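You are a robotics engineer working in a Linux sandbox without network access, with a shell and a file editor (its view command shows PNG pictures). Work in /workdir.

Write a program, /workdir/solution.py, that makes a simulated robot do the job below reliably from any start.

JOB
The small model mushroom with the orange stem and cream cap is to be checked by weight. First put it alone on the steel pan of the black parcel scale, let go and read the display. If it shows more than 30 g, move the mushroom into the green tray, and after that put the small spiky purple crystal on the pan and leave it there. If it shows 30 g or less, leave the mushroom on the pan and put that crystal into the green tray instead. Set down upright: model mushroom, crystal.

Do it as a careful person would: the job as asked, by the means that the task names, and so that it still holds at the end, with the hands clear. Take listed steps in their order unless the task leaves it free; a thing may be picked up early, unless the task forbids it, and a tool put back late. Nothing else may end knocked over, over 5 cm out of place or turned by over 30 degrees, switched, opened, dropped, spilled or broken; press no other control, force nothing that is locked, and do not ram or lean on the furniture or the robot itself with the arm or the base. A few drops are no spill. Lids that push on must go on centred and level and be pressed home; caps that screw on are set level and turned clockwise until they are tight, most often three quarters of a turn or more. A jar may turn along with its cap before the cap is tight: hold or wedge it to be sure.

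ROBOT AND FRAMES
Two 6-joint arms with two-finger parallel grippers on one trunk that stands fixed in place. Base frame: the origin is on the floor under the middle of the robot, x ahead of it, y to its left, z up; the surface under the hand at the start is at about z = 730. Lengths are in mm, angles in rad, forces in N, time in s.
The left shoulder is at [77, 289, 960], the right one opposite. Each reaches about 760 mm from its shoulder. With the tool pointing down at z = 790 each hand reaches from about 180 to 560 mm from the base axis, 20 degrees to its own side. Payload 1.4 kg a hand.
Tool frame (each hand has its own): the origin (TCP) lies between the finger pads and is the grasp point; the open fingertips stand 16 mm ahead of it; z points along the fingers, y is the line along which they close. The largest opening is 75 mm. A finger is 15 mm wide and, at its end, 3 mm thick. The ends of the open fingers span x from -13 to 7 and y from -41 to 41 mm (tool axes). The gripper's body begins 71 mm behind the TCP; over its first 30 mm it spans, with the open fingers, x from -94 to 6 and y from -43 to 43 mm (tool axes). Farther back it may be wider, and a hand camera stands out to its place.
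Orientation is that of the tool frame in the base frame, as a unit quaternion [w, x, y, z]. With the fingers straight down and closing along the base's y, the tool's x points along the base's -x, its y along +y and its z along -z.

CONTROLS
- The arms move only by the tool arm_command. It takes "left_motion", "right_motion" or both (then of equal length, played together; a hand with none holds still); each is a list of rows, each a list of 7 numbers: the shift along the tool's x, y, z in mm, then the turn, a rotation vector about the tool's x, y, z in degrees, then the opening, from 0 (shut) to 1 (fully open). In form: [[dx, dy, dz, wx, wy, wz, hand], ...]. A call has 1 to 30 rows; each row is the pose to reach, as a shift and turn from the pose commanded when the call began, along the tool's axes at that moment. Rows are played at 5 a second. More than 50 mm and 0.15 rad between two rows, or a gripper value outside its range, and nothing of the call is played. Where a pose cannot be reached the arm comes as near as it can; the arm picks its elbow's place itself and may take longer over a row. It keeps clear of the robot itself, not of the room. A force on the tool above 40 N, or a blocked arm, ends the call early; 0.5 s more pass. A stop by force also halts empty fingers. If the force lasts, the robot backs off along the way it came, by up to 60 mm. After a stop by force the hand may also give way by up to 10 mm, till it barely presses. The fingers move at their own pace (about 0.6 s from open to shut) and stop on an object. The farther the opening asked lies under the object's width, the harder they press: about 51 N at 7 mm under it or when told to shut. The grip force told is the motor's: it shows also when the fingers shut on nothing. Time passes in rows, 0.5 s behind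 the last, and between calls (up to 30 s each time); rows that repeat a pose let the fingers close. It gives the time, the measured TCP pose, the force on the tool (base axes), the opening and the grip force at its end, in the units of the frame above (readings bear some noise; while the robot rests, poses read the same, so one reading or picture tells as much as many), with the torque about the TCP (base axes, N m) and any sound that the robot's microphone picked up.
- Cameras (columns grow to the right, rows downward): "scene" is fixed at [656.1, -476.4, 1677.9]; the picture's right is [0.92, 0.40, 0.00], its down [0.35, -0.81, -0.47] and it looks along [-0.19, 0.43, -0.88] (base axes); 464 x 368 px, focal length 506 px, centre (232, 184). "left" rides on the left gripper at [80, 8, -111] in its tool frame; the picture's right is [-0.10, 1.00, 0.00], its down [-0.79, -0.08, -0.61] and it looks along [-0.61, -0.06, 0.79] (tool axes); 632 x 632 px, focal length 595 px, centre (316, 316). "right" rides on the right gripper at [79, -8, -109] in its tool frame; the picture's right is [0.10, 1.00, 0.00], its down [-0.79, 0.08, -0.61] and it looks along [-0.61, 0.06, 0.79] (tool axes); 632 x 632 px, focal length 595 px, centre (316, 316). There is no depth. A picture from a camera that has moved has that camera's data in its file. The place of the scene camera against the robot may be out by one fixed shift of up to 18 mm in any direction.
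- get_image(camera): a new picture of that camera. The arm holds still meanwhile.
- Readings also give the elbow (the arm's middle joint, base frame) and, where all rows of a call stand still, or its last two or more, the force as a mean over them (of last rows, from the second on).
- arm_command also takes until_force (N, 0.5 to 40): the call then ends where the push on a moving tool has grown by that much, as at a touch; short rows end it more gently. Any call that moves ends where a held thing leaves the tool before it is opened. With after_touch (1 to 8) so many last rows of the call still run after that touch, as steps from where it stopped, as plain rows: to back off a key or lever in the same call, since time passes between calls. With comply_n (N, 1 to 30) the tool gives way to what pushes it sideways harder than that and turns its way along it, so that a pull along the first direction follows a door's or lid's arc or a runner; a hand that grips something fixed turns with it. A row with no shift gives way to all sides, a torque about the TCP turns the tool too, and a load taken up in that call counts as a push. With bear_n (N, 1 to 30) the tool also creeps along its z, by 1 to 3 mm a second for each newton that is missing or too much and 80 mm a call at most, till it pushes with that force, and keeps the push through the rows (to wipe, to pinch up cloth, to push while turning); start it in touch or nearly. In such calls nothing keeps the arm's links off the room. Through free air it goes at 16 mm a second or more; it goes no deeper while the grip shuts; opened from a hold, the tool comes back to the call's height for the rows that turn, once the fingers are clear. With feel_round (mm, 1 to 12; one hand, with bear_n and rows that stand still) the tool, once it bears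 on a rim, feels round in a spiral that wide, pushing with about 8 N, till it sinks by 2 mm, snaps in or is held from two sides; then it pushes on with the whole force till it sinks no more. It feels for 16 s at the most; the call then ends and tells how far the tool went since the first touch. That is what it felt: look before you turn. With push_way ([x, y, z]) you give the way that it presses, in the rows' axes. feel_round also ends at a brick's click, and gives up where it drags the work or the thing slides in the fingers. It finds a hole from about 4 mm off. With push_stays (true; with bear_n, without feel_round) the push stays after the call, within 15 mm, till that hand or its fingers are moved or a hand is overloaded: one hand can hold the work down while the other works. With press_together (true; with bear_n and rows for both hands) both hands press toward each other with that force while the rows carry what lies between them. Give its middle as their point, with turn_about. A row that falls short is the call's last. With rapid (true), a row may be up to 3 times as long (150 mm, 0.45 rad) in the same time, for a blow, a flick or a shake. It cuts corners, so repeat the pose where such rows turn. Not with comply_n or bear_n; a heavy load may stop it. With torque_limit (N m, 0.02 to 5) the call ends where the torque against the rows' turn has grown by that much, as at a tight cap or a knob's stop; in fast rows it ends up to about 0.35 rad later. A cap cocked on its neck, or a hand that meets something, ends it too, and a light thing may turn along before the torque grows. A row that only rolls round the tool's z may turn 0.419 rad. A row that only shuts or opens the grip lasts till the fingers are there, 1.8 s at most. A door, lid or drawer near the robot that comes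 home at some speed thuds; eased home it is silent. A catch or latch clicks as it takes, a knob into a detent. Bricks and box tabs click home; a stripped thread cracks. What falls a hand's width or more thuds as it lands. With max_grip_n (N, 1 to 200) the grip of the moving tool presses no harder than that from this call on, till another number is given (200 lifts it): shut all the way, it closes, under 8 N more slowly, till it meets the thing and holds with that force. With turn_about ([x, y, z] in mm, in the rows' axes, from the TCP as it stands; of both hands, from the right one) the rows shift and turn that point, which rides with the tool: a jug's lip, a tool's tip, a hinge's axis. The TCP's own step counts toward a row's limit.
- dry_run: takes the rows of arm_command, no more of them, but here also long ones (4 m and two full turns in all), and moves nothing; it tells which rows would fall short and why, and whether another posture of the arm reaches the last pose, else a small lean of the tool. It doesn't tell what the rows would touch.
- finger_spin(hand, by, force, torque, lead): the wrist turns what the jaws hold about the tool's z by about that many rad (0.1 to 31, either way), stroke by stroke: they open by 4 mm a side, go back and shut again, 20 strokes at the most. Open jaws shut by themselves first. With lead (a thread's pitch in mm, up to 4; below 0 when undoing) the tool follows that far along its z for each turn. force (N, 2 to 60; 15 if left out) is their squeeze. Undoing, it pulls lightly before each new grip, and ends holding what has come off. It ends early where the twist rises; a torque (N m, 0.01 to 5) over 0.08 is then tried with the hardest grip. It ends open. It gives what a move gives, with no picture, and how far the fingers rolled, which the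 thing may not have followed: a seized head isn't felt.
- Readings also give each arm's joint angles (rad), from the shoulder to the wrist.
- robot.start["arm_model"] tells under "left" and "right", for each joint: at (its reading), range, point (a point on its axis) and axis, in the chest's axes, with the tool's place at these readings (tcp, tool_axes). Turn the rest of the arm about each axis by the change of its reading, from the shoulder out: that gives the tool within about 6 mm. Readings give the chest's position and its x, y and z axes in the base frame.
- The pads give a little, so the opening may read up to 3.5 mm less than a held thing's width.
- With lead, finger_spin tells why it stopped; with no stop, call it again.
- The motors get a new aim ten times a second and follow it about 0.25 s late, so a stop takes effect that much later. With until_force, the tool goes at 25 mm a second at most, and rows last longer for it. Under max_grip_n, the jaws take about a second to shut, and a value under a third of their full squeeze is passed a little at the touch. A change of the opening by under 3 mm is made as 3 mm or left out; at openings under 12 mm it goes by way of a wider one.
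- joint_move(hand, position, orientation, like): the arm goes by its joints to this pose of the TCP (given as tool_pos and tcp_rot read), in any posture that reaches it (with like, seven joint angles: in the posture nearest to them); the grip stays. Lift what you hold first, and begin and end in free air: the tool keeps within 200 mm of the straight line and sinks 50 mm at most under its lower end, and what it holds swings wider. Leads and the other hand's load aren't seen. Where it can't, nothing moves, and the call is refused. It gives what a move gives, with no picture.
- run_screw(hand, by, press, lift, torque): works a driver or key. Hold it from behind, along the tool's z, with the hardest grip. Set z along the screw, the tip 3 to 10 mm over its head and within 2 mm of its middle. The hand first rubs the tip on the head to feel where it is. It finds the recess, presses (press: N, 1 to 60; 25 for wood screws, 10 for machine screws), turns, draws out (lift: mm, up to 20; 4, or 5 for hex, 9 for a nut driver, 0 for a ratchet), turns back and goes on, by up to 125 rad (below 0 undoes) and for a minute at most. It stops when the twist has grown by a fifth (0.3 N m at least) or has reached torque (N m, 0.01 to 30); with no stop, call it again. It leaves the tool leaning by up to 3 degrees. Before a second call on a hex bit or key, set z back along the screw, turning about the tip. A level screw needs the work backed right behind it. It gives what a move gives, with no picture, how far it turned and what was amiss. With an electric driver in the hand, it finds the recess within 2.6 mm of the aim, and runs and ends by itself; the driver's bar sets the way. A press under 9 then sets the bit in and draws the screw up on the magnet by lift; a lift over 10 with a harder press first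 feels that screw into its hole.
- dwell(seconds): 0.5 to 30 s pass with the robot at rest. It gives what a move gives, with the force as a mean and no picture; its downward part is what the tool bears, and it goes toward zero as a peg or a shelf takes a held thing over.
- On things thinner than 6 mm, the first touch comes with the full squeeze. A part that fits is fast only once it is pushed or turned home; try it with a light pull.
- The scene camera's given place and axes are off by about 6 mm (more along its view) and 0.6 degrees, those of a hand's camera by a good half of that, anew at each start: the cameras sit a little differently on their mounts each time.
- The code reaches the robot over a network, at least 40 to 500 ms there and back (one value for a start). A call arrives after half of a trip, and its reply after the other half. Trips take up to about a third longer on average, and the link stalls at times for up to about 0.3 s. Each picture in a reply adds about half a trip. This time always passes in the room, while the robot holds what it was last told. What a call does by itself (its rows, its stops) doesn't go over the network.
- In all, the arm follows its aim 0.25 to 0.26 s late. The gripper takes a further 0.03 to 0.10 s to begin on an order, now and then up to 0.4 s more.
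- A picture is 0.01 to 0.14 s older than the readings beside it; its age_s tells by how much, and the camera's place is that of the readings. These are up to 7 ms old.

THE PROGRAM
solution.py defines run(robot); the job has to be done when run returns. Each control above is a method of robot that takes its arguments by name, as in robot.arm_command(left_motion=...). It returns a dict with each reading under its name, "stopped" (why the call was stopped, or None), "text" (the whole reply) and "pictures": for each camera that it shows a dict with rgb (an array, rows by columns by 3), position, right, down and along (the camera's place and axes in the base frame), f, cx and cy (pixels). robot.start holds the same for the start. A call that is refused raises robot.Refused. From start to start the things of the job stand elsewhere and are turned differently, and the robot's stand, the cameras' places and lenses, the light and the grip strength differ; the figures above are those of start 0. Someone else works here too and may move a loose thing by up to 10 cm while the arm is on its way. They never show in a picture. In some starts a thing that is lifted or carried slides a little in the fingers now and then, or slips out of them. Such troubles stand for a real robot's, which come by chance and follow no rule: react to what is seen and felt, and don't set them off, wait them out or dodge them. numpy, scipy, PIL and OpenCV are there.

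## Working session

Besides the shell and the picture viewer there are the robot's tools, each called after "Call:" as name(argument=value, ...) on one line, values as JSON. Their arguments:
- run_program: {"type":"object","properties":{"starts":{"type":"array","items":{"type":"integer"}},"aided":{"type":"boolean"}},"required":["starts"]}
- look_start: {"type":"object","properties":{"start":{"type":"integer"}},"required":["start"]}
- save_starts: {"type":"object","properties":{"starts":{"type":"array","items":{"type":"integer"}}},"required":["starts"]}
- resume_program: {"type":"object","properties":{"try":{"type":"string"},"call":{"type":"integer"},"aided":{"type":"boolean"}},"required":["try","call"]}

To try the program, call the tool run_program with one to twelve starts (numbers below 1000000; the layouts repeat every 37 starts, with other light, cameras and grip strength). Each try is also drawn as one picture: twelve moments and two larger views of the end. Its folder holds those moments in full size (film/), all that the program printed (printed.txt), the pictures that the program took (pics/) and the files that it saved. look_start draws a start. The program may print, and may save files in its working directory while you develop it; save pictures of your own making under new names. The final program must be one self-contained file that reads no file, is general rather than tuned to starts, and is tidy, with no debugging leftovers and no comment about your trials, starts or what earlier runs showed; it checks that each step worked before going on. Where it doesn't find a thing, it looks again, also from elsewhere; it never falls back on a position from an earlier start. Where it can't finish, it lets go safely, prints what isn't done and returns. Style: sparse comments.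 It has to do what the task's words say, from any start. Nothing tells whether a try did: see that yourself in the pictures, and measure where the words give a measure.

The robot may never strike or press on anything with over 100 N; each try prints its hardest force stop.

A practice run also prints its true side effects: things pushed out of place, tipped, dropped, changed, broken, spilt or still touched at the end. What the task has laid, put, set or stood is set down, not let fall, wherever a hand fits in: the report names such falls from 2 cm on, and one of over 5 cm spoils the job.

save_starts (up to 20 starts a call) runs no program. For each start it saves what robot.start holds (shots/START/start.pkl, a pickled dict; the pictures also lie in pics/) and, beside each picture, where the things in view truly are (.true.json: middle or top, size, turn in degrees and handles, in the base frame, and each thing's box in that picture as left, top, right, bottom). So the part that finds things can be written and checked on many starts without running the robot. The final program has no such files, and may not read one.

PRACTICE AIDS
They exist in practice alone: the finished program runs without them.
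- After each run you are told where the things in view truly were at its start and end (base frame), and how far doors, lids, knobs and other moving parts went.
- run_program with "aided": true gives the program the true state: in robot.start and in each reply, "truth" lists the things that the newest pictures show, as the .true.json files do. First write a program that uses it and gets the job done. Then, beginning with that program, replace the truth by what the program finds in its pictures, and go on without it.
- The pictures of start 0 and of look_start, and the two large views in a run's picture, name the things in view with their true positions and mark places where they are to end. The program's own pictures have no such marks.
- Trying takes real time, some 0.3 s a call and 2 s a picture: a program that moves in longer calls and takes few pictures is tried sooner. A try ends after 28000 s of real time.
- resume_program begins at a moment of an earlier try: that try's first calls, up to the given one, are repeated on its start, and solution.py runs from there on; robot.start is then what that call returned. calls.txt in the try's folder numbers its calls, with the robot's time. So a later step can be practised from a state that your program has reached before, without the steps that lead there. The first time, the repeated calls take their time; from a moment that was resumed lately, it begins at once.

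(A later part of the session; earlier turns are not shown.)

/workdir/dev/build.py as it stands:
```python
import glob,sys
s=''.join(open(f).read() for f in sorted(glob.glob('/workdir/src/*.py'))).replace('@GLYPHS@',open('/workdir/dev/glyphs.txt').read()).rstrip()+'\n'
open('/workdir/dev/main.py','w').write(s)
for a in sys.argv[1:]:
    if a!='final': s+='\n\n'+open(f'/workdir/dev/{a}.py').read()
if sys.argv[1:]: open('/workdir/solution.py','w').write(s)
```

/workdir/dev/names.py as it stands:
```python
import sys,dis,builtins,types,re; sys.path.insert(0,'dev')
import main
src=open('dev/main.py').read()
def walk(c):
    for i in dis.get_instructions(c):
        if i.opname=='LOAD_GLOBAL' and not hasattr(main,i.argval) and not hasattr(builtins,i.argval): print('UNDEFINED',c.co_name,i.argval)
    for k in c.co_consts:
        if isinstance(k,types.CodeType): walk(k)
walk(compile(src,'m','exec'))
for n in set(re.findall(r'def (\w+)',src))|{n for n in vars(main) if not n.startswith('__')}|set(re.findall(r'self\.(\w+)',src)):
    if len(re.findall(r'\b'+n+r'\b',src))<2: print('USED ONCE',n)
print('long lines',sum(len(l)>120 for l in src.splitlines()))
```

```bash
cd /workdir && python3 dev/build.py; python3 dev/names.py; python3 dev/build.py final && cp solution.py dev/final_076.py && wc solution.py && diff dev/final_067.py solution.py
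```

```text
USED ONCE run
long lines 0
 1723  9824 82679 solution.py
200,201c200,207
< def lying_axes(kind, count):
<     return level(np.arange(count) * 2 * np.pi / count) * np.cos(kind.lying_slope) + np.sin(kind.lying_slope) * UP
---
> def sloping_axes(slope, count):
>     return level(np.arange(count) * 2 * np.pi / count) * np.cos(slope) + np.sin(slope) * UP
> 
> 
> def stable_axes(kind):
>     """The ways the thing may come to rest: on its foot, on its side or on its cap."""
>     upturned = [] if kind.cap is None else sloping_axes(-1.1, 6)
>     return [UP, *sloping_axes(kind.lying_slope, 12), *upturned]
205c211
<     """The axis of the thing standing or lying flat, unless it clearly leans on something."""
---
>     """The axis of the thing standing or lying flat, unless it clearly rests another way."""
214c220,221
<     lowest = posed(np.vstack([kind.foot, *kind.body]), Pose(np.zeros(3), axis))[:, 2].min()
---
>     shape = np.vstack([part for part in (kind.foot, *kind.body, kind.cap) if part is not None])
>     lowest = posed(shape, Pose(np.zeros(3), axis))[:, 2].min()
1007c1014
<         return self.width > self.load.kind.widths[0]
---
>         return self.width > 4
1069a1077,1081
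>     def underside(self, states):
>         """Height of the load's lowest part, whichever way up it is held."""
>         (kind, pose, _), up = self.load, frames(states)[..., 2, :]
>         return states[..., 2] + np.minimum(up @ pose.foot, up @ grip_point(kind, pose) - kind.radius)
> 
1080c1092
<                 height = excess(states[..., 2] + frames(states)[..., 2, :] @ self.load.pose.foot, CARRY, 20)
---
>                 height = excess(self.underside(states), CARRY, 20)
1193c1205,1207
<         dodges = list(product((0, -0.2, 0.2), (0, 4, 8, 12)) if first else product([0], (0, 7)))
---
>         # A thing that rests on its cap needs the fingertips down by the surface.
>         rises = (0, 4, 8, 12) if slope < 2.2 else (0, 3)
>         dodges = list(product((0, -0.2, 0.2), rises) if first else product([0], (0, 7)))
1258c1272
<                       for middle in middles for axis in lying_axes(kind, 12)]
---
>                       for middle in middles for axis in sloping_axes(kind.lying_slope, 12)]
1409c1423
<         for score, pose in sightings(view, kind, expected, within, slack, [UP, *lying_axes(kind, 12)]):
---
>         for score, pose in sightings(view, kind, expected, within, slack, stable_axes(kind)):
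1434c1448
<                    if 300 < cv2.contourArea(patch) < 1300 and np.ptp(patch, axis=0).max() < 58]
---
>                    if 300 < cv2.contourArea(patch) < 2300 and np.ptp(patch, axis=0).max() < 75]
1639c1653
<         for _ in range(8):
---
>         for _ in range(12):
```

```bash
cd /workdir && cat src/4_job.py
```

```text
# ---------------------------------------------------------------- choosing grips

LEANS = np.radians(np.arange(-120, 151, 5))
Move = namedtuple("Move", "arm pick drop target")


def grips(arm, kind, pose, first, skew):
    """For each lean of the fingers against the thing's axis: the cost and state of the best grip."""
    opening = kind.opening if first else min(kind.opening, AJAR)
    if stands(pose):
        headings = arm.bearing(pose.foot) + np.radians(np.arange(-100, 101, 12.5))
        ways = [(heading, 0, skew, 0) for heading in headings]
    else:
        heading, slope = np.arctan2(pose.axis[1], pose.axis[0]), angle(pose.axis, UP)
        # A thing that rests on its cap needs the fingertips down by the surface.
        rises = (0, 4, 8, 12) if slope < 2.2 else (0, 3)
        dodges = list(product((0, -0.2, 0.2), rises) if first else product([0], (0, 7)))
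        ends = (wrap(heading - skew), -slope), (wrap(heading + np.pi + skew), slope)
        ways = [(*end, *dodge) for end in ends for dodge in dodges]
    headings, offsets, banks, lifts = np.array(ways).T
    states = np.zeros((len(LEANS), len(ways), 6))
    states[..., 3], states[..., 4], states[..., 5] = headings, banks, LEANS[:, None] + offsets
    states = moved(seated(kind, pose, states), np.outer(lifts, UP))
    usable = (states[..., 5] > -0.85) & (states[..., 5] < 1.06)
    tried, above = states[usable], stand_off(kind, states[usable])
    costs = np.full(usable.shape, np.inf)
    costs[usable] = (arm.cost(tried, kind, opening) + 0.5 * arm.cost(above, kind, opening)
                     + sum(np.clip(3 - span(tried, failed) / 50, 0, 2) for failed in arm.room.failed_grips))
    if first and stands(pose):
        costs[usable] += np.maximum(arm.blindness(tried, kind), arm.blindness(above, kind))
    costs += ((states[..., 5] - 0.45) / 0.6) ** 2 + ((banks - skew * stands(pose)) / 0.12) ** 2 + (lifts / 7) ** 2
    return costs.min(axis=1), states[np.arange(len(LEANS)), costs.argmin(axis=1)]


def best_skew(arms, kind, pose):
    """How far askew to take the thing, where the fingers can't be brought to close square to its axis."""
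    def cost(skew):
        return min(grips(arm, kind, pose, True, skew)[0].min() for arm in arms) + reluctance * abs(skew)

    reluctance, steps = (20, 2) if kind is MUSHROOM and stands(pose) else (50, 3)
    return 0 if cost(0) < 8 else min(0.25 * np.arange(-steps, steps + 1), key=cost)


def cheapest_move(arms, kind, poses, end_costs):
    """Cost and first move of the cheapest series of moves from the first pose to one with a finite end cost."""
    def pairings(skew):
        options = [[grips(arm, kind, pose, i == 0, skew) for arm in arms] for i, pose in enumerate(poses)]
        costs = np.array([[cost for cost, _ in row] for row in options])
        return options, costs[:, None] + costs[None, :]

    first_skew = best_skew(arms, kind, poses[0])
    options, pairs = pairings(first_skew)
    if first_skew:
        pairs[1:] = pairings(0)[1][1:]
    reached, previous = dijkstra(pairs.min(axis=(2, 3)) + REGRIP_COST, indices=0, return_predecessors=True)
    step = np.argmin(reached + end_costs)
    total = reached[step] + end_costs[step]
    if not np.isfinite(total):
        return total, None
    while previous[step] != 0:
        step = previous[step]
    side, lean = np.unravel_index(pairs[0, step].argmin(), pairs.shape[2:])
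    return total, Move(arms[side], options[0][side][1][lean], options[step][side][1][lean], poses[step])


def nearest(points, target, count):
    return points[np.argsort(norm((points - target)[:, :2], axis=1))[:count]]


def plan(arms, room, kind, spots):
    """The next move toward one of the spots, by way of free places on the table where one grip won't do."""
    poses = [room.poses[kind]] + [Pose(point, UP) for point, _ in spots]
    end_costs = [np.inf] + [cost for _, cost in spots]
    total, move = cheapest_move(arms, kind, poses, end_costs)
    if total > 2.5 * REGRIP_COST:
        points = room.free_points(kind)
        stops = [Pose(point, UP) for point in nearest(points, np.zeros(3), 30)]
        if not stands(poses[0]):
            middles = np.vstack([nearest(points, arm.chain.base + [300, 0, 0], 12)[::2] for arm in arms])
            stops += [Pose(middle, UP) for middle in middles]
            stops += [resting(kind, middle - kind.height / 2 * axis * [1, 1, 0], axis)
                      for middle in middles for axis in sloping_axes(kind.lying_slope, 12)]
        total, move = cheapest_move(arms, kind, poses + stops, end_costs + [np.inf] * len(stops))
    if total > 90:
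        raise Trouble(f"there is no safe way to move the {kind.name}")
    return move


# ---------------------------------------------------------------- the job

class Job:
    def __init__(self, robot):
        self.robot = robot
        self.room = Room()
        self.arms = [Arm(robot, side, self.room) for side in ("left", "right")]
        self.overviews = []
        self.fallen = set()
        self.alarmed = False
        self.to_do = ["weighing the mushroom", "putting the mushroom and the crystal where the weight says"]

    def scene(self):
        return View(self.robot.get_image(camera="scene")["pictures"]["scene"])

    def park(self, but=None):
        for arm in self.arms:
            if arm is not but and span(arm.state, arm.home) > 60:
                arm.travel(arm.home)

    def go(self, arm, state):
        self.park(but=arm)
        arm.travel(state)

    def looks(self, arms, points, distance, elevation, each=4):
        """Pictures of the points from one place after another."""
        for arm in arms:
            for state in arm.viewpoints(points, distance, elevation)[:each]:
                try:
                    self.go(arm, state)
                except Trouble:
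                    continue
                yield arm, arm.look()

    def nearest_first(self, point):
        return sorted(self.arms, key=lambda arm: norm(arm.chain.base - point) + 0.5 * norm(arm.point - point))

    # Finding things

    def survey(self):
        """Updates the places of the scale and the tray from the scene camera, with the arms out of its way."""
        room = self.room
        for aside in ([0, 0, 0], [-90, 50, 0], [-40, 110, 40], [-20, -100, 0]):
            if any(aside):
                for arm in self.arms:
                    arm.follow([moved(arm.home, aside * np.sign(arm.home[:3]))], 36)
            view = self.scene()
            if room.scale is None or shifted(view, room.scale.to_room(SCALE_SHAPE), room.things(15)):
                room.scale = find_scale(view) or room.scale
            if room.tray is None or shifted(view, room.tray.to_room(TRAY_SHAPE), room.things(15), view.green):
                room.tray = find_tray(view) or room.tray
            if room.scale and room.tray:
                break
        return view

    def scout(self, arm):
        """Finds roughly, by hand camera, the scale or the tray that the scene camera does not show."""
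        room, views = self.room, []
        for x, y, heading in (400, 220, 0), (400, 170, -0.6), (250, 170, -0.5), (250, 170, -0.1):
            arm.follow([np.array([x, y, OVERHEAD, heading, 0, 0.25])], 36)
            views.append(arm.look())
        near = np.array([550, 100, TABLE])
        dark = [(view, view.dark & view.table() & (view.margin() > 0), 1) for view in views]
        green = [(view, view.green, 1) for view in views]
        scale = room.scale or find_outline(dark, SCALE_SHAPE, near, np.prod(SCALE_SIZE))
        room.tray = room.tray or find_outline(green, TRAY_SHAPE, near, np.prod(TRAY_SIZE))
        if scale is None or room.tray is None:
            raise Trouble("the scale and the tray were not both found")
        room.scale = room.scale or facing(views, scale)

    def candidates(self, view, kind):
        """Upright poses for what may be the thing in the scene picture."""
        room = self.room
        points = [view.on_plane(view.project(p), p[2] - TABLE + room.surface(p)) for p in spot(view, kind)]
        points = [p for p in points if min(norm((p - arm.chain.base)[:2]) for arm in self.arms) < 740]
        if room.ring is not None:
            points = [p for p in points if room.ring.beyond(p, (2 * RING_RADIUS - 60, RING_WIDTH)) > 0]
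        return [Pose(room.under(p), UP) for p in points]

    def update(self, scene):
        """Updates the two things and the clutter from a scene picture; gives the things seen where they were."""
        poses, unmoved = self.room.poses, []
        for kind in (MUSHROOM, CRYSTAL):
            found = self.candidates(scene, kind)
            if found:
                last = poses.setdefault(kind, found[0])
                off, pose = min(((norm((pose.foot - last.foot)[:2]), pose) for pose in found), key=lambda item: item[0])
                if off < 18:
                    unmoved.append(kind)
                elif off < 130:
                    poses[kind] = pose
        self.room.map_clutter([scene] + self.overviews)
        return unmoved

    def calibrate(self, arm, plays):
        """Finds how far the hand truly is from its readings, from the outlines of the scale and the tray."""
        for heading in (-0.25, 0.05, -0.5, 0.3, -0.1, 0.5, -0.35):
            if len(arm.tips) < 2:
                self.go(arm, np.array([290, 0.5 * arm.chain.base[1], OVERHEAD, heading, 0, 0.45]))
                arm.look()
        outlines = np.vstack([self.room.scale.to_room(SCALE_SHAPE), self.room.tray.to_room(TRAY_SHAPE[::3])])
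        fits = 0
        for _ in self.looks([arm], outlines, 380, 0.85):
            fits += arm.align(plays)
            if fits == 2:
                break
        if fits == 0:
            raise Trouble(f"the {arm.side} camera did not find the scale")

    def look_round(self, arm, scene):
        """Takes pictures of the crowded side of the table, and finds the tall white ring in them."""
        views = [(scene, scene.white & morph(scene.table(), cv2.MORPH_DILATE, 10), 1)]
        near = np.array([self.room.scale.x, arm.chain.base[1], TABLE])
        stations = [(290, -150, -0.45, 0.3), (285, -475, 0.4, 0.3),
                    (340, -130, -0.7, 0.45), (260, -330, 0, 0.3), (300, -520, 0.5, 0.5)]
        for x, y, heading, tilt in stations:
            arm.travel(np.array([x, y, OVERHEAD + 10, heading, 0, tilt]))
            view = arm.look()
            self.overviews.append(view)
            views.append((view, view.white & (view.margin() > -120), 0.5))
            if len(self.overviews) > 1:
                self.room.ring = find_outline(views, RING_SHAPE, near, 2500, RING_HOLE)
                if self.room.ring is not None:
                    return

    def prepare(self):
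        left, right = self.arms
        for arm in self.arms:
            arm.follow([np.r_[arm.state[:2], OVERHEAD, arm.state[3], 0, 0.35], arm.home], 36)
            arm.look()
        scene = self.survey()
        plays = (0 if self.room.scale else 25, 3 if self.room.tray else 25)
        if not (self.room.scale and self.room.tray):
            self.scout(left)
        self.calibrate(left, plays)
        self.calibrate(right, plays)
        self.look_round(right, scene)
        self.update(scene)
        self.room.unknown_below = TABLE

    def measure(self, view, kind, expected, within):
        """Pose of the thing resting near the expected one, by its size and by the surface under it."""
        found = []
        slack = 0.08 if stands(expected) else 0.25
        for score, pose in sightings(view, kind, expected, within, slack, stable_axes(kind)):
            axis = settled_axis(kind, pose)
            sight = unit(pose.foot - view.position)
            distance = norm(pose.foot - view.position)
            depth_spread, height_spread = 0.02 * distance + distance ** 2 / (900 * kind.radius), 3 + 0.015 * distance
            spread = np.hypot(sight[2] * depth_spread, height_spread)
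            floating = (pose.foot - resting(kind, self.room.under(pose.foot), axis).foot)[2]
            point = grip_point(kind, pose) - sight * floating * sight[2] * (depth_spread / spread) ** 2
            score -= excess(abs(floating) / spread, 1.5, 3)
            if score > FAIR_FIT and norm(point - grip_point(kind, expected)) < within:
                found.append((score, Pose(point - kind.grip * axis, axis)))
        if not found:
            return None
        self.room.poses[kind] = max(found, key=lambda item: item[0])[1]
        return self.room.poses[kind]

    def locate(self, kind, closely=False):
        """Finds the thing with the scene camera and, if in doubt, round its last place with the hand cameras."""
        self.park()
        scene = self.survey()
        last = self.room.poses.get(kind, Pose(self.room.scale.to_room([50, -220, TABLE]), UP))
        if kind in self.update(scene) and not closely:
            return
        upright = [pose.foot for pose in self.candidates(scene, kind)]
        patches = [np.r_[patch.mean(axis=0), TABLE] for patch in scene.footprints(getattr(scene, kind.colour), PAN + 10)
                   if 300 < cv2.contourArea(patch) < 2300 and np.ptp(patch, axis=0).max() < 75]
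        blobs = nearest(np.reshape(upright + patches, (-1, 3)), last.foot, 2)
        close = norm((blobs - last.foot)[:, :2], axis=1) < 115
        around = last.foot + 110 * level(np.arange(6) * np.pi / 3)
        for point in [*blobs[close], last.foot, *blobs[~close], *around]:
            guess = self.room.poses[kind] = Pose(self.room.under(point), UP)
            for _, view in self.looks(self.nearest_first(point)[:1], kind.envelope(guess, 20), 330, 0.72, each=2):
                if self.measure(view, kind, guess, 150) is not None:
                    self.room.map_clutter([scene] + self.overviews)
                    return
        self.room.poses[kind] = last
        raise Trouble(f"the {kind.name} was not found")

    # Handling things

    def aim_at(self, arm, kind, state, within):
        """The gripping state, moved to where the hand camera sees the thing now."""
        before, view = self.room.poses[kind], arm.look()
        if self.room.surface(before.foot) != TABLE and norm((state - arm.state)[:3]) > 30:
            arm.align()
        pose = self.measure(view, kind, before, 130)
        if pose is None or norm(grip_point(kind, pose) - grip_point(kind, before)) > within:
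            raise Trouble(f"the {kind.name} is not where it was")
        if angle(pose.axis, before.axis) > 0.4:
            raise Turned
        twist = 0 if stands(pose) else swing(before.axis, pose.axis)[2]
        return state + seated(kind, pose, state + [0, 0, 0, twist, 0, 0]) - seated(kind, before, state)

    def check_other(self, arm, handled):
        """Makes sure, once for each move, that the other thing has not been moved while the arm was on its way."""
        kind = CRYSTAL if handled is MUSHROOM else MUSHROOM
        pose = self.room.poses.get(kind)
        if pose is None or self.alarmed:
            return
        view = self.scene()
        top = view.purple if kind is CRYSTAL else (view.light > -0.4) & ~view.green
        if np.sum(top & view.covered([kind.envelope(pose, -8)])) < 5 and not arm.hides(view, grip_point(kind, pose)):
            self.alarmed = True
            raise Trouble(f"the {kind.name} is not where it was")

    def see_load(self, arm):
        """The pose of what lies between the fingers, in the tool's frame; seen end-on it can't be told."""
        kind, held, _ = arm.load
        if angle(arm.eye - grip_point(kind, held), held.axis) < 0.55:
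            return None
        view = arm.look()
        turned = [frames(arm.state) @ turn([0, pitch, 0]) @ held.axis for pitch in (-0.7, -0.35, 0.35, 0.7)]
        seen = (arm.to_tool(pose) for _, pose in sightings(view, kind, arm.to_room(held), 40, 0.2, turned))
        return next((pose for pose in seen if norm(grip_point(kind, pose)) < 45), None)

    def check_hold(self, arm):
        kind = arm.load.kind
        if arm.width < kind.widths[0]:
            raise Trouble(f"the {kind.name} is not in the fingers")
        seen = self.see_load(arm)
        if seen is not None:
            arm.load = arm.load._replace(pose=Pose(seen.foot, arm.load.bias @ seen.axis))

    def viewing_tilt(self, arm, kind, state):
        """The tilt to look with before a grip. A lying thing is best seen from above."""
        if stands(self.room.poses[kind]):
            return state[5]
        tilts = np.linspace(state[5], 0, 6)
        costs = arm.cost(stand_off(kind, np.array([np.r_[state[:5], tilt] for tilt in tilts])), kind)
        return tilts[np.argmin(costs + (tilts / 0.25) ** 2)]

    def approach(self, arm, kind, state):
        """Brings the fingers round the thing. Held askew, they would meet it if the hand came in too high."""
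        if abs(state[4]) < 0.1:
            arm.follow([moved(state, 6 * UP)], 14)
            return
        for share in (0.55, 0.3, 0.1):
            arm.settle(state + share * (stand_off(kind, state) - state), 4)

    def pick(self, arm, kind, state):
        tilt = self.viewing_tilt(arm, kind, state)
        self.go(arm, stand_off(kind, np.r_[state[:5], tilt]))
        arm.opening = kind.opening
        for _ in range(3):
            state = self.aim_at(arm, kind, state, 35)
            above = stand_off(kind, np.r_[state[:5], tilt])
            if norm((above - arm.state)[:3]) < 5 and abs(arm.width - kind.opening) < 4:
                break
            arm.follow([above], 14)
            arm.settle(above, 3)
        if abs(tilt - state[5]) > 0.01:
            arm.follow([stand_off(kind, state)], 20)
            arm.settle(stand_off(kind, state), 3)
        pose = self.room.poses[kind]
        screened = arm.sights(state, kind)[1].min() < 18 or self.room.surface(pose.foot) == TRAY_FLOOR
        in_plain_view = stands(pose) and not screened
        self.approach(arm, kind, state)
        for _ in range(4):
            if in_plain_view:
                state = self.aim_at(arm, kind, state, 15)
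            if norm((state - arm.state)[:3]) < 3:
                break
            arm.settle(state, 2)
        if norm((state - arm.state)[:3]) > 7:
            raise Trouble(f"the fingers did not get round the {kind.name}")
        self.check_other(arm, kind)
        pose = self.room.poses[kind]
        arm.load = Load(kind, arm.to_tool(pose), np.eye(3))
        seen = self.see_load(arm) if in_plain_view else None
        if seen is not None:
            # The thing is known to stand level on the surface, which shows the hand's remaining error.
            arm.load = arm.load._replace(bias=turn(swing(seen.axis, arm.load.pose.axis)))
            arm.correct_height(self.room.surface(pose.foot) - pose.foot[2])
        arm.grip(0)
        if not kind.widths[0] < arm.width < kind.widths[1] / np.cos(state[4]):
            arm.load = None
            arm.grip(kind.opening)
            raise Trouble(f"the fingers did not close on the {kind.name}")
        lifted = moved(arm.state, self.room.hover(pose.foot))
        arm.follow([lifted], 12)
        arm.settle(lifted, 11)
        self.check_hold(arm)
        x, _, z = grip_point(kind, arm.load.pose)
        if kind is MUSHROOM and stands(pose) and (x > 7 or z > 13):
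            raise Trouble(f"the {kind.name} slid to the edge of the pads")

    def setting_state(self, arm, state, target):
        """A state near this one that puts the load, as it now sits in the fingers, into the target pose."""
        held = arm.load.pose
        correction = swing(frames(state) @ held.axis, target.axis)
        options = list(product((0, -0.2, 0.2, -0.4, 0.4) if stands(target) else (0,), (1, 0.8, 0.6, 0.3, 0)))
        rots = [turn(twist * UP) @ turn(share * correction) @ frames(state) for twist, share in options]
        states = np.array([state_of(target.foot - rot @ held.foot, rot) for rot in rots])
        flaws = [(twist / 0.2) ** 2 + ((1 - share) * norm(correction) / 0.04) ** 2 for twist, share in options]
        return states[np.argmin(arm.cost(states) + flaws)]

    def place(self, arm, state, target, watch=False):
        room, kind = self.room, arm.load.kind
        rise = room.hover(target.foot)
        # The wrist gives way outward at the touch, so the aim lies a little short.
        target = target._replace(foot=target.foot - 5 * level(arm.bearing(target.foot)))
        state = self.setting_state(arm, state, target)
        arm.travel(moved(state, rise))
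        for _ in range(3):
            self.check_hold(arm)
            if room.surface(target.foot) == TRAY_FLOOR:
                arm.align()
            state = self.setting_state(arm, state, target)
            if span(arm.state, moved(state, rise)) < 7:
                break
            arm.settle(moved(state, rise), 3)
        if watch:
            view, load = self.scene(), [kind.envelope(Pose(target.foot + rise, UP), 18)] + room.things(15)
            if (shifted(view, room.tray.to_room(TRAY_SHAPE), load, view.green)
                    or shifted(view, room.scale.to_room(SCALE_SHAPE), load)):
                raise Trouble("the tray or the scale is not where it was")
        arm.follow([moved(state, 11 * UP)], 8)
        self.check_hold(arm)
        arm.touch_down(state[:3] - 22 * UP)
        room.poses[kind] = Pose(arm.to_room(arm.load.pose).foot, target.axis)
        self.release(arm, kind)

    def release(self, arm, kind):
        arm.load = None
        arm.grip(min(arm.width + 9, OPEN))
        between_walls = self.room.surface(arm.state[:3]) == TRAY_FLOOR
        arm.grip(min(kind.opening - 9 * between_walls, AJAR))
        self.withdraw(arm, kind)
        arm.opening = OPEN

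    def withdraw(self, arm, kind):
        over_rim = moved(arm.state, UP * max(TRAY_RIM + 20 - arm.state[2], 0))
        arm.follow([over_rim, stand_off(kind, arm.state)], 14)

    def back_off(self, arm, kind, move, origin):
        """After trouble: puts back what is still held and takes the hand up."""
        clear = CARRY + kind.height
        if arm.load is None:
            self.room.failed_grips.append(move.pick)
            clear = move.pick[2] + kind.rise - 15
        elif arm.still_holds():
            self.place(arm, move.pick, resting(kind, self.room.under(origin.foot), origin.axis))
            return
        else:
            self.fallen.add(kind)
            self.room.poses[kind] = Pose(self.room.under(arm.state[:3]), UP)
        arm.load = None
        if arm.state[2] < clear:
            self.withdraw(arm, kind)
        arm.grip(OPEN)

    def move(self, kind, goal):
        self.room.ground(kind)
        move = plan(self.arms, self.room, kind, self.room.spots(goal))
        try:
            self.pick(move.arm, kind, move.pick)
            self.place(move.arm, move.drop, move.target, watch=True)
        except Trouble as trouble:
            self.back_off(move.arm, kind, move, self.room.poses[kind])
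            if isinstance(trouble, Turned):
                return
            raise
        self.fallen.discard(kind)
        self.alarmed = False
        if self.measure(move.arm.look(), kind, self.room.poses[kind], 60) is None:
            raise Trouble(f"the {kind.name} is not where it was set down")

    def bring(self, kind, goal):
        """Moves the thing until it is seen to stand at the goal."""
        in_doubt = False
        for _ in range(12):
            try:
                self.locate(kind, closely=in_doubt)
                for _ in range(4):
                    if self.room.stands_on(kind, goal) and kind not in self.fallen:
                        return
                    self.move(kind, goal)
            except Trouble as trouble:
                print(f"Trying again: {trouble}.")
                self.let_go()
            in_doubt = True
        raise Trouble(f"the {kind.name} could not be brought to the {goal}")

    def let_go(self):
        """Sets down whatever a hand still holds, right where it is."""
        for arm in self.arms:
            if arm.load is not None:
                with suppress(Trouble):
                    if arm.still_holds():
                        arm.touch_down(np.r_[arm.state[:2], TABLE])
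                self.release(arm, arm.load.kind)

    def read_display(self):
        """The grams shown, once two views agree on them."""
        scale = self.room.scale
        window = scale.to_room(slab((44, 84), 8, PAN) + [DISPLAY_MIDDLE, 0, 0])
        readings = []
        for arm, view in self.looks(self.arms, window, 270, 1.08):
            arm.align()
            face = display_face(view, scale)
            grams = None if face is None else read_face(face)
            if grams is not None:
                if any(abs(grams - other) <= 1 and (grams > LIMIT_G) == (other > LIMIT_G) for other in readings):
                    return grams
                readings.append(grams)
        return None

    def weigh(self):
        for _ in range(3):
            self.bring(MUSHROOM, "pan")
            grams = self.read_display()
            self.locate(MUSHROOM)
            alone = CRYSTAL not in self.room.poses or self.room.surface(self.room.poses[CRYSTAL].foot) != PAN
            if grams and alone and self.room.stands_on(MUSHROOM, "pan"):
                return grams
        raise Trouble("no weight was read with the mushroom alone on the pan")

    def work(self):
        self.prepare()
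        grams = self.weigh()
        print(f"The display shows {grams} g.")
        goals = [(MUSHROOM, "tray"), (CRYSTAL, "pan")] if grams > LIMIT_G else [(MUSHROOM, "pan"), (CRYSTAL, "tray")]
        self.to_do = [f"standing the {kind.name} on the {goal}" for kind, goal in goals] + ["the last check"]
        for kind, goal in goals:
            self.bring(kind, goal)
            self.to_do.pop(0)
        for kind, goal in goals:
            self.bring(kind, goal)
        self.park()


def run(robot):
    job = Job(robot)
    try:
        job.work()
        print("Done.")
    except Exception as trouble:
        for step in (job.let_go, job.park):
            with suppress(Exception):
                step()
        print(f"Stopped: {trouble}. Not done: {'; '.join(job.to_do)}.")
```

```bash
cd /workdir && cat src/3_arm.py
```

```text
# ---------------------------------------------------------------- the room

class Room:
    """Where things stand, and what it costs to come near them."""

    CELL = 4
    GRID = np.moveaxis(np.mgrid[150:1000:CELL, -700:500:CELL, TABLE + 20:TABLE + 21], 0, -1)[:, :, 0]

    def __init__(self):
        self.scale = self.tray = self.ring = None
        self.poses = {}
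        self.layers = []
        self.failed_grips = []
        self.inland = None
        self.unknown_below = TALLEST

    def things(self, spare):
        return [kind.envelope(pose, spare) for kind, pose in self.poses.items()]

    def map_clutter(self, views):
        """Maps the other things on the table; each cell is judged by the first view that shows it."""
        taken = np.zeros(self.GRID.shape[:2], bool)
        known = [self.scale.to_room(SCALE_SHAPE), self.tray.to_room(TRAY_SHAPE), *self.things(6)]
        for view in reversed(views):
            bulk = view.blank()
            cv2.fillPoly(bulk, contours(view.grey, (70 * view.f / (view.position[2] - TABLE)) ** 2), 1)
            hidden = morph(view.covered(known) | (bulk > 0) | ~view.table(), cv2.MORPH_DILATE, 3)
            pixels = view.project(self.GRID)
            shown = sample(~hidden, pixels) > 0.5
            taken[shown] = sample(morph(~view.wood & ~hidden, cv2.MORPH_OPEN, 1), pixels)[shown] > 0.5
        taken = morph(taken, cv2.MORPH_OPEN, 1)
        bulky = morph(morph(taken, cv2.MORPH_CLOSE, 2), cv2.MORPH_OPEN, 7)
        self.layers = [(self.CELL * ndimage.distance_transform_edt(~cells), TABLE + height)
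                       for cells, height in ((taken, 42), (bulky, 90)) if cells.any()]
        self.inland = morph(sample(views[0].table(), views[0].project(self.GRID)) > 0.5, cv2.MORPH_ERODE, 15)

    def free_points(self, kind):
        """Points of the table where the thing may be left for a moment."""
        points = self.GRID[::8, ::8][self.inland[::8, ::8]] * [1, 1, 0] + TABLE * UP
        points = points[self.risk((points + 45 * UP)[:, None], 38, kind) < 0.3]
        return points[(self.scale.beyond(points, SCALE_SIZE) > 50) & (self.tray.beyond(points, TRAY_SIZE) > 50)]

    def surface(self, point):
        if self.scale.beyond(point, SCALE_SIZE) < 0:
            return PAN
        return TRAY_FLOOR if self.tray.beyond(point, TRAY_SIZE) < 0 else TABLE

    def under(self, point):
        return np.r_[point[:2], self.surface(point)]

    def ground(self, kind):
        """Takes a small error out of the thing's height."""
        foot, axis = self.poses[kind]
        pose = resting(kind, self.under(foot), axis)
        if norm(pose.foot - foot) < 9:
            self.poses[kind] = pose

    def hover(self, point):
        """How far a thing is held over this point after lifting it and before setting it down."""
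        return UP * (38 if self.surface(point) == TRAY_FLOOR else 26)

    def stands_on(self, kind, goal):
        pose = self.poses[kind]
        if goal == "pan":
            return stands(pose) and self.scale.beyond(pose.foot - PAN_MIDDLE * level(self.scale.yaw), PAN_SIZE) < -22
        return stands(pose) and self.tray.beyond(pose.foot, TRAY_SIZE) < -8

    def spots(self, goal):
        """Points to set a thing down on, each with a cost."""
        if goal == "pan":
            return [(self.scale.to_room([PAN_MIDDLE + x, y, PAN]), np.hypot(x, y) / 50)
                    for x, y in product((-25, 0, 25), repeat=2)]
        return [(self.tray.to_room([x, 0, TRAY_FLOOR]), (x / 25) ** 2) for x in (-40, -30, -15, 0, 15, 30, 40)]

    def risk(self, centres, radii, skip=None):
        """Cost of a body of spheres being here; skip is the thing being handled."""
        def block(aside, top, *limits):
            return crowding(clearance(aside, z - top) - radii, *limits)

        z = centres[..., 2]
        risk = crowding(z - self.unknown_below - radii, (7, 4), (2, 1.2))
        risk += block(self.scale.beyond(centres, SCALE_SIZE), PAN, (9, 4), (2, 1.2))
        risk += block(norm((centres - self.scale.to_room(TARE_BUTTON))[..., :2], axis=-1) - 14, PAN + 12, (14, 6))
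        risk += block(abs(self.tray.beyond(centres, TRAY_SIZE) + 2) - 2, TRAY_RIM, (12, 6), (2, 1.2))
        cells = np.moveaxis((centres - self.GRID[0, 0])[..., :2] / self.CELL, -1, 0)
        for distances, top in self.layers:
            risk += block(ndimage.map_coordinates(distances, cells, order=1, mode="nearest"), top, (18, 9))
        risk += crowding(self.thing_gaps(centres, skip) - radii, (24, 6))
        return risk + crowding(self.ring_gaps(centres) - radii, (35, 12), (17, 4))

    def thing_gaps(self, points, skip):
        """Distances of the points from the mushroom and the crystal, but for the one to skip."""
        gaps = np.full(points.shape[:-1], np.inf)
        for kind, pose in self.poses.items():
            if kind is not skip:
                off = points - pose.foot - pose.axis * kind.height / 2
                aside = norm(off[..., :2], axis=-1) - kind.radius * (1 if stands(pose) else 1.5)
                gaps = np.minimum(gaps, clearance(aside, off[..., 2] - kind.height / 2))
        return gaps

    def ring_gaps(self, points):
        """Distances of the points from the tall ring and its base."""
        if self.ring is None:
            return np.full(points.shape[:-1], np.inf)
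        along, across, z = np.moveaxis(self.ring.to_own(points), -1, 0)
        radial = np.hypot(along, np.maximum(z - RING_MIDDLE, -65)) - RING_RADIUS
        return clearance(abs(across) - RING_WIDTH / 2 - 3, radial)


# ---------------------------------------------------------------- the arms

class Chain:
    """Closed-form kinematics; joints: yaw, shoulder, elbow, pitch, swing, roll."""

    USED = [0, 1, 3, 4, 5, 6]

    def __init__(self, model, chest):
        points = np.array(model["point"])[self.USED] + chest
        axes = np.array(model["axis"])[self.USED]
        tcp = np.array(model["tcp"]) + chest
        rot = Rotation.from_matrix(np.array(model["tool_axes"]).T).as_matrix()
        wrist = points[4] - axes[4] * ((points[4] - points[3]) @ axes[4])
        self.base = np.r_[points[0, :2], points[1, 2]]
        self.offset = norm(points[1] - self.base)
        self.lengths = norm(np.diff([*points[1:4], wrist], axis=0), axis=1)
        self.tool = (tcp - wrist) @ rot
        q = self.solve(tcp, rot)
        side = level(q[0] + np.pi / 2)
        sign = np.sign(np.sum(axes * [UP, -side, side, side, np.cross(wrist - points[3], side), rot[:, 2]], axis=1))
        travel = (np.array(model["range"]) - np.array(model["at"])[:, None])[self.USED]
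        self.low, self.high = np.sort(q[:, None] + sign[:, None] * travel).T

    def solve(self, point, rot):
        """Joint angles for tool poses; the elbow's is negative where a pose is out of reach."""
        upper, fore, neck = self.lengths
        wrist = point - rot @ self.tool - self.base
        yaw = np.arctan2(wrist[..., 1], wrist[..., 0])
        out, along = level(yaw), rot[..., 2]
        sideways = np.arcsin(np.clip(np.sum(along * level(yaw + np.pi / 2), -1), -1, 1))
        dip = np.arctan2(np.sum(along * out, -1), -along[..., 2]) - np.pi / 2
        r = np.sum(wrist * out, -1) - self.offset - neck * np.cos(dip)
        h = wrist[..., 2] - neck * np.sin(dip)
        c = (r ** 2 + h ** 2 - upper ** 2 - fore ** 2) / (2 * upper * fore)
        elbow = np.arccos(np.clip(c, -1, 1)) - np.arccosh(np.maximum(c, 1))
        shoulder = np.arctan2(h, r) + np.arctan2(fore * np.sin(elbow), upper + fore * np.cos(elbow))
        back = np.sin(dip)[..., None] * out - np.cos(dip)[..., None] * UP
        roll = np.arctan2(-np.sum(rot[..., 1] * back, -1), np.sum(rot[..., 0] * back, -1))
        return np.stack([yaw, shoulder, elbow, shoulder - elbow - dip, sideways, roll], -1)

    def links(self, q):
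        """Places of the elbow and the two wrist joints."""
        slopes = np.cumsum(q[..., 1:4] * [1, -1, -1], -1)[..., None]
        out = level(q[..., :1])
        steps = (np.cos(slopes) * out + np.sin(slopes) * UP) * self.lengths[:, None]
        return self.base + self.offset * out + np.cumsum(steps, -2)

    def pose(self, q):
        turns = [q[0], np.pi / 2 - q[1] + q[2] + q[3], -q[4]]
        rot = Rotation.from_euler("ZYX", turns).as_matrix() @ turn(q[5] * UP)
        return self.links(q)[2] + rot @ self.tool, rot


class Arm:
    """One arm with its gripper and camera. States are in the room's frame, readings in the robot's."""

    # Errors of the readings: an offset of each joint and a shift of the whole arm.
    FIRST_DOUBT = np.diag([0.025, 0.025, 0.025, 0.06, 0.04, 0.05, 20, 14, 8]) ** 2
    FRESH_DOUBT = np.diag([0.002, 0.003, 0.003, 0.006, 0.005, 0.005, 2, 2, 2]) ** 2
    TIPS = np.array([[5.5, -39.3, 15.4], [5.5, 39.3, 15.4]])
    FRICTION_LAG = np.array([3, 11, 8, 5, 6, 5]) / 1000
    # The hand as spheres in the tool's frame: x, y, z, radius.
    BODY = [[x, y, -86, 23] for x in (-12, -44, -76) for y in (-32, 0, 32)] + [[-44, 0, -125, 44], [-50, 0, -186, 66]]
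    BRACKET = [[50, 0, -125, 15], [20, 0, -130, 15]]
    FINGER = np.array([[2.5, 2, 13, 3], [-10, 2, 13, 3], [-4, 2, 5, 7], [-5, 3, -8, 9], [-8, 5, -29, 14],
                       [-5, 14, -56, 14], [-30, 9, -58, 18], [-58, 14, -65, 14], [-84, 14, -65, 15]])

    def __init__(self, robot, side, room):
        self.robot, self.side, self.room = robot, side, room
        self.chain = Chain(robot.start["arm_model"][side], np.array(robot.start["chest position"]))
        self.errors, self.doubt = np.zeros(9), self.FIRST_DOUBT
        self.opening = OPEN
        self.load = None
        self.lags = np.array([self.FRICTION_LAG] * 2)
        self.take_readings(robot.start)
        self.reset_aim()
        self.view = View(robot.start["pictures"][side])
        self.eye, self.eye_rot = (self.view.position - self.point) @ self.rot, self.rot.T @ self.view.rot
        self.tips, self.tips_seen = {}, []
        self.note_tips()
        outward_heading = np.sign(self.chain.base[1]) * 0.75
        self.home = np.r_[(self.chain.base + 290 * level(outward_heading))[:2], OVERHEAD, outward_heading, 0, 0.35]

    def take_readings(self, reply):
        self.point = np.array(reply[f"{self.side}_tool_pos"], float)
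        self.rot = Rotation.from_quat(np.roll(reply[f"{self.side}_tcp_rot"], -1)).as_matrix()
        self.width = reply[f"{self.side}_grip_width"]

    def reset_aim(self):
        self.aim = (self.point, self.rot)
        self.way = np.zeros(6)

    def true_pose(self, errors):
        point, rot = self.chain.pose(self.chain.solve(self.point, self.rot) + errors[:6])
        return point + errors[6:], rot

    @property
    def state(self):
        return state_of(*self.true_pose(self.errors))

    def to_tool(self, pose):
        point, rot = self.true_pose(self.errors)
        return Pose((pose.foot - point) @ rot, pose.axis @ rot)

    def to_room(self, pose):
        point, rot = self.true_pose(self.errors)
        return Pose(point + rot @ pose.foot, rot @ pose.axis)

    def joints(self, states):
        return self.chain.solve(states[..., :3] - self.errors[6:], frames(states)) - self.errors[:6]

    def bearing(self, point):
        return np.arctan2(*(point - self.chain.base)[1::-1])

    # Moving

    def command(self, aims, **options):
        for first in range(0, len(aims), 30):
            point, rot = self.aim
            batch = aims[first:first + 30]
            rows = [np.r_[(p - point) @ rot, np.degrees(rotation_vector(rot.T @ r)), self.opening / OPEN].tolist()
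                    for p, r in batch]
            try:
                reply = self.robot.arm_command(**{f"{self.side}_motion": rows}, **options)
            except self.robot.Refused as refusal:
                raise Trouble(f"a move of the {self.side} arm was refused: {refusal}") from None
            self.aim = batch[-1]
            self.take_readings(reply)
            if reply["stopped"]:
                self.reset_aim()
                raise Trouble(f"the {self.side} arm stopped: {reply['stopped']}")
            if "out of reach" in reply["text"] or norm(self.aim[0] - self.point) > 45:
                self.halt(reply)
                raise Trouble(f"the {self.side} arm fell short")

    def halt(self, reply):
        """Makes the measured pose the commanded one, which a row that falls short leaves unknown."""
        position, orientation, like = (np.ravel(reply[f"{self.side}_{name}"]).tolist()
                                       for name in ("tool_pos", "tcp_rot", "joint angles"))
        self.reset_aim()
        with suppress(self.robot.Refused):
            reply = self.robot.joint_move(hand=self.side, position=position, orientation=orientation, like=like)
            self.take_readings(reply)

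    def follow(self, waypoints, pace):
        """Moves through the states at pace mm a row, leading each joint by the lag that friction gives it."""
        path = [self.state]
        for goal in waypoints:
            path += list(np.linspace(path[-1], goal, int(span(path[-1], goal) / pace) + 2)[1:])
        start, *targets = self.joints(np.array(path))
        reached, aimed, aims = start, self.chain.solve(*self.aim), [self.aim]
        lead = aimed - start
        for target in targets:
            step = target - reached
            moving = abs(step) > 0.0012
            way = np.where(moving, np.sign(step), self.way)
            lead = np.where(way == self.way, lead, 0.85 * way * np.where(way > 0, *self.lags))
            lead += (0.85 * way * self.FRICTION_LAG - lead) * min(1, 2 * abs(step).max())
            (p0, r0), (p1, r1) = aims[-1], self.chain.pose(target + lead)
            parts = int(max(norm(p1 - p0) / 46, norm(rotation_vector(r0.T @ r1)) / 0.14)) + 1
            aims += [self.chain.pose(q) for q in np.linspace(aimed, target + lead, parts + 1)[1:]]
            reached, aimed, self.way = np.where(moving, target, reached), target + lead, way
        self.command(aims[1:])
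        end = self.joints(self.state)
        lag = np.clip(self.way * (aimed - end), 0, 2.5 * self.FRICTION_LAG)
        for lags, way in zip(self.lags, (1, -1)):
            np.copyto(lags, lag, where=(self.way == way) & (way * (end - start) > 0.002))

    def settle(self, goal, tolerance):
        # The farther the arm reaches, the softer it is and the more it trails its aim in free air.
        free_lag = max(11, (norm((goal[:3] - self.chain.base)[:2]) / 142) ** 2)
        for _ in range(4):
            bears_on_something = self.point[2] - self.aim[0][2] > free_lag and goal[2] < self.state[2]
            if span(self.state, goal) < tolerance or bears_on_something:
                break
            self.follow([goal], 12)

    def nudge(self, shift):
        self.command([(self.aim[0] + shift, self.aim[1])])

    def grip(self, opening):
        self.opening = opening
        try:
            self.command([self.aim] * 3, max_grip_n=GRIP_N)
        except Trouble:
            # A thing that settles between the fingers can end the call early.
            self.command([self.aim] * 3, max_grip_n=GRIP_N)

    def still_holds(self):
        self.grip(0)
        return self.width > 4

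    def touch_down(self, lowest):
        """Lowers the hand toward the lowest point until it stops following, then takes the pressure off."""
        # A pressed wrist gives way outward, so each step draws in a little.
        step = -3 * UP - level(self.bearing(lowest))
        stalled = 0.0
        while stalled < 6.5:
            point = self.state[:3]
            if point[2] < lowest[2]:
                raise Trouble("nothing was felt under the load")
            self.nudge(step + np.clip(0.5 * (lowest - point), -2, 2) * [1, 1, 0])
            sunk = point[2] - self.state[2]
            stalled = stalled + 3 - max(sunk, 0) if sunk < 2 else 0.0
        self.nudge(stalled * UP)

    # Planning

    def spheres(self, states, links, opening):
        """Centres and radii of spheres that stand for the camera, the hand, its load, the wrist and the forearm."""
        finger = self.FINGER + [0, opening / 2, 0, 0]
        camera = self.eye - 10 * self.eye_rot[:, 2]
        spheres = [[*camera, 27], self.BRACKET, self.BODY, finger, finger * [1, -1, 1, 1]]
        if self.load is not None:
            spheres.append(np.insert(self.load.kind.envelope(self.load.pose, -7), 3, 7, axis=1))
        spheres = np.vstack(spheres)
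        hand = states[..., None, :3] + spheres[:, :3] @ np.swapaxes(frames(states), -1, -2)
        elbow, bend, wrist = np.moveaxis(links + self.errors[6:], -2, 0)
        ahead = np.cross(wrist - bend, np.cross(UP, bend - elbow))
        motor = wrist + 58 * ahead / norm(ahead, axis=-1, keepdims=True)
        forearm = np.stack([*np.linspace(elbow, bend, 5), motor], -2)
        return np.concatenate([hand, forearm], -2), np.r_[spheres[:, 3], [48] * 5, 38]

    def hides(self, view, point):
        centres, radii = self.spheres(self.state, self.chain.links(self.joints(self.state)), self.width)
        return np.any(norm(np.cross(centres - point, unit(view.position - point)), axis=1) < radii + 5)

    def sights(self, states, kind):
        """Lines from the thing's foot to the camera, and how far the ring and the other thing are along them."""
        foot = self.room.poses[kind].foot
        lines = states[..., :3] + frames(states) @ self.eye - foot
        points = foot + np.linspace(0.1 * lines, 0.9 * lines, 10, axis=-2)
        return lines, np.minimum(self.room.ring_gaps(points), self.room.thing_gaps(points, kind))

    def blindness(self, states, kind):
        """Cost of the standing thing's foot being hidden from the camera, be it by its own cap."""
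        lines, gaps = self.sights(states, kind)
        steep = excess(lines[..., 2] / norm(lines, axis=-1), 0.86, 0.015)
        return crowding(gaps, (15, 4)) + steep * (kind.cap is not None)

    def cost(self, states, skip=None, opening=None):
        """How near these states come to the joints' limits, the robot itself and the things in the room."""
        q = self.joints(states)
        links = self.chain.links(q)
        centres, radii = self.spheres(states, links, opening or self.width)
        risk = self.room.risk(centres, radii, skip if self.load is None else self.load.kind)
        upper_arm = np.linspace(self.chain.base, links[..., 0, :], 6, axis=-2) + self.errors[6:]
        risk += crowding(norm(upper_arm - centres[..., :1, :], axis=-1), (100, 7))
        x, _, z = np.moveaxis(centres - self.errors[6:], -1, 0)
        risk += crowding(clearance(x - TRUNK_FRONT, z - TRUNK_TOP) - radii, (22, 3))
        risk += crowding(np.minimum(q - self.chain.low, self.chain.high - q), (0.2, 0.04))
        return risk + crowding(q[..., 2:3], (0.8, 0.3), (0.3, 0.05)) + 0.2 * np.sum(q[..., 4:] ** 2, axis=-1)

    def underside(self, states):
        """Height of the load's lowest part, whichever way up it is held."""
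        (kind, pose, _), up = self.load, frames(states)[..., 2, :]
        return states[..., 2] + np.minimum(up @ pose.foot, up @ grip_point(kind, pose) - kind.radius)

    def route(self, goal):
        """Two states on the way to the goal that keep the path clear and a load low."""
        start, rng = self.state, np.random.default_rng(0)

        def judge(vias):
            corners = np.concatenate([[[start]] * len(vias), vias, [[goal]] * len(vias)], axis=1)
            states = np.linspace(corners[:, :-1], corners[:, 1:], 16, axis=2)
            costs = self.cost(states)
            height = 0
            if self.load is not None:
                height = excess(self.underside(states), CARRY, 20)
            elif self.room.ring is None:
                height = excess(TALLEST, states[..., 2], 25)
            lengths = span(corners[:, :-1], corners[:, 1:])
            return np.sum((1 + 2.5 * costs + height).mean(axis=2) * lengths, axis=1), costs

        straight = np.linspace(start, goal, 4)[1:3]
        vias = [straight] + [moved([start, goal], rise * UP) for rise in (30, 70, 140)]
        vias = np.array(vias + [moved([start, goal], np.outer(OVERHEAD - np.array([start[2], goal[2]]), UP))])
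        for spread in (90, 70, 50, 30, 20, 10):
            scatter = spread * np.array([1, 1, 0.5, 0.005, 0, 0.001]) * rng.normal(size=(50, 2, 6))
            vias = np.concatenate([vias, vias[rng.integers(len(vias), size=50)] + scatter])
            vias = vias[np.argsort(judge(vias)[0])[:5]]
        costs = judge(vias[:1])[1].ravel()
        if costs.max() > max(costs[0], costs[-1]) + 12:
            raise Trouble(f"the {self.side} arm has no clear way")
        return [*vias[0], goal]

    def travel(self, goal):
        if span(self.state, goal) > 10:
            self.follow(self.route(goal), 36 if self.load is None else 20)

    def viewpoints(self, points, distance, elevation):
        """States from which the camera sees the points; the best come first and differ from each other."""
        middle = points.mean(axis=0)
        headings, tilts = np.arange(-1.2, 1.3, 0.3), np.arange(-0.3, 0.7, 0.15)
        stretches, rows = (0.85, 1, 1.2, 1.5, 1.9), (-0.38, -0.27, -0.1, 0.08)
        heading, tilt, stretch, row = np.array(list(product(headings, tilts, stretches, rows))).T
        states = np.zeros((len(tilt), 6))
        states[:, 3], states[:, 5] = self.bearing(middle) + heading, tilt
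        rot = frames(states)
        sight = np.einsum("nij,nj->ni", rot @ self.eye_rot, np.c_[0 * row, np.sin(row), np.cos(row)])
        eyes = middle - distance * stretch[:, None] * sight
        states[:, :3] = eyes - rot @ self.eye
        local = (points - eyes[:, None]) @ rot @ self.eye_rot
        pixels = self.view.f * local[..., :2] / np.maximum(local[..., 2:], 5) + self.view.centre
        hidden = np.clip((35 - unhidden(pixels)) / 60, 0, 1).mean(axis=1)
        costs = self.cost(states)
        flaws = 14 * hidden + 3 * abs(stretch - 1) + ((np.arcsin(-sight[:, 2]) - elevation) / 0.2) ** 2
        chosen = []
        for i in np.argsort(3 * costs + flaws):
            if len(chosen) < 4 and costs[i] < 3 and all(span(states[i], other) > 90 for other in chosen):
                chosen.append(states[i])
        return chosen

    # Seeing

    def note_tips(self):
        """Keeps the pixel of each open fingertip once two pictures agree on it."""
        for i, expected in enumerate(self.view.project(self.TIPS @ self.rot.T + self.point)):
            pixel = finger_tip(self.view, expected) if i not in self.tips and self.width > OPEN - 1.5 else None
            if pixel is not None:
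                if any(norm(pixel - other) < 2.5 for other in self.tips_seen):
                    self.tips[i] = pixel
                self.tips_seen.append(pixel)

    def true_eye(self):
        """Where the camera sits on the hand, judged by the fingertips."""
        if len(self.tips) < 2:
            return self.eye
        rays = self.view.ray([self.tips[0], self.tips[1]]) @ self.view.rot @ self.eye_rot.T
        depths = np.linalg.lstsq((rays * [[1], [-1]]).T, self.TIPS[0] - self.TIPS[1], rcond=None)[0]
        eye = (self.TIPS - rays * depths[:, None]).mean(axis=0)
        return eye if norm(eye - self.eye) < 13 else self.eye

    def look(self):
        self.view = View(self.robot.get_image(camera=self.side)["pictures"][self.side], self.view.reference)
        self.rot = self.view.rot @ self.eye_rot.T
        self.point = self.view.position - self.rot @ self.eye
        self.note_tips()
        return self.placed_view()

    def placed_view(self):
        eye, (point, rot) = self.true_eye(), self.true_pose(self.errors)
        self.view.position, self.view.rot = point + rot @ eye, rot @ self.eye_rot
        return self.view

    def sensitivity(self):
        """The tool's shift and turn for each of the errors."""
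        point, rot = self.true_pose(self.errors)
        poses = [self.true_pose(self.errors + step) for step in 1e-4 * np.eye(9)]
        return 1e4 * np.array([np.r_[p - point, rotation_vector(r @ rot.T)] for p, r in poses]).T

    def align(self, plays=(0, 0)):
        """Improves the errors from the scale and the tray in the last picture; tells whether they showed."""
        room, root = self.room, np.linalg.cholesky(self.doubt + self.FRESH_DOUBT)
        fit = register(self.view, self.state[:3], self.sensitivity() @ root, (room.scale, room.tray), plays)
        if fit is not None:
            self.errors, self.doubt = self.errors + root @ fit[0], root @ fit[1] @ root.T
            room.scale, room.tray = fit[2]
            self.placed_view()
        return fit is not None

    def correct_height(self, rise):
        slope, doubt = self.sensitivity()[2], self.doubt + self.FRESH_DOUBT
        gain = doubt @ slope / (slope @ doubt @ slope + 3)
        self.errors, self.doubt = self.errors + gain * rise, doubt - np.outer(gain, slope @ doubt)
```

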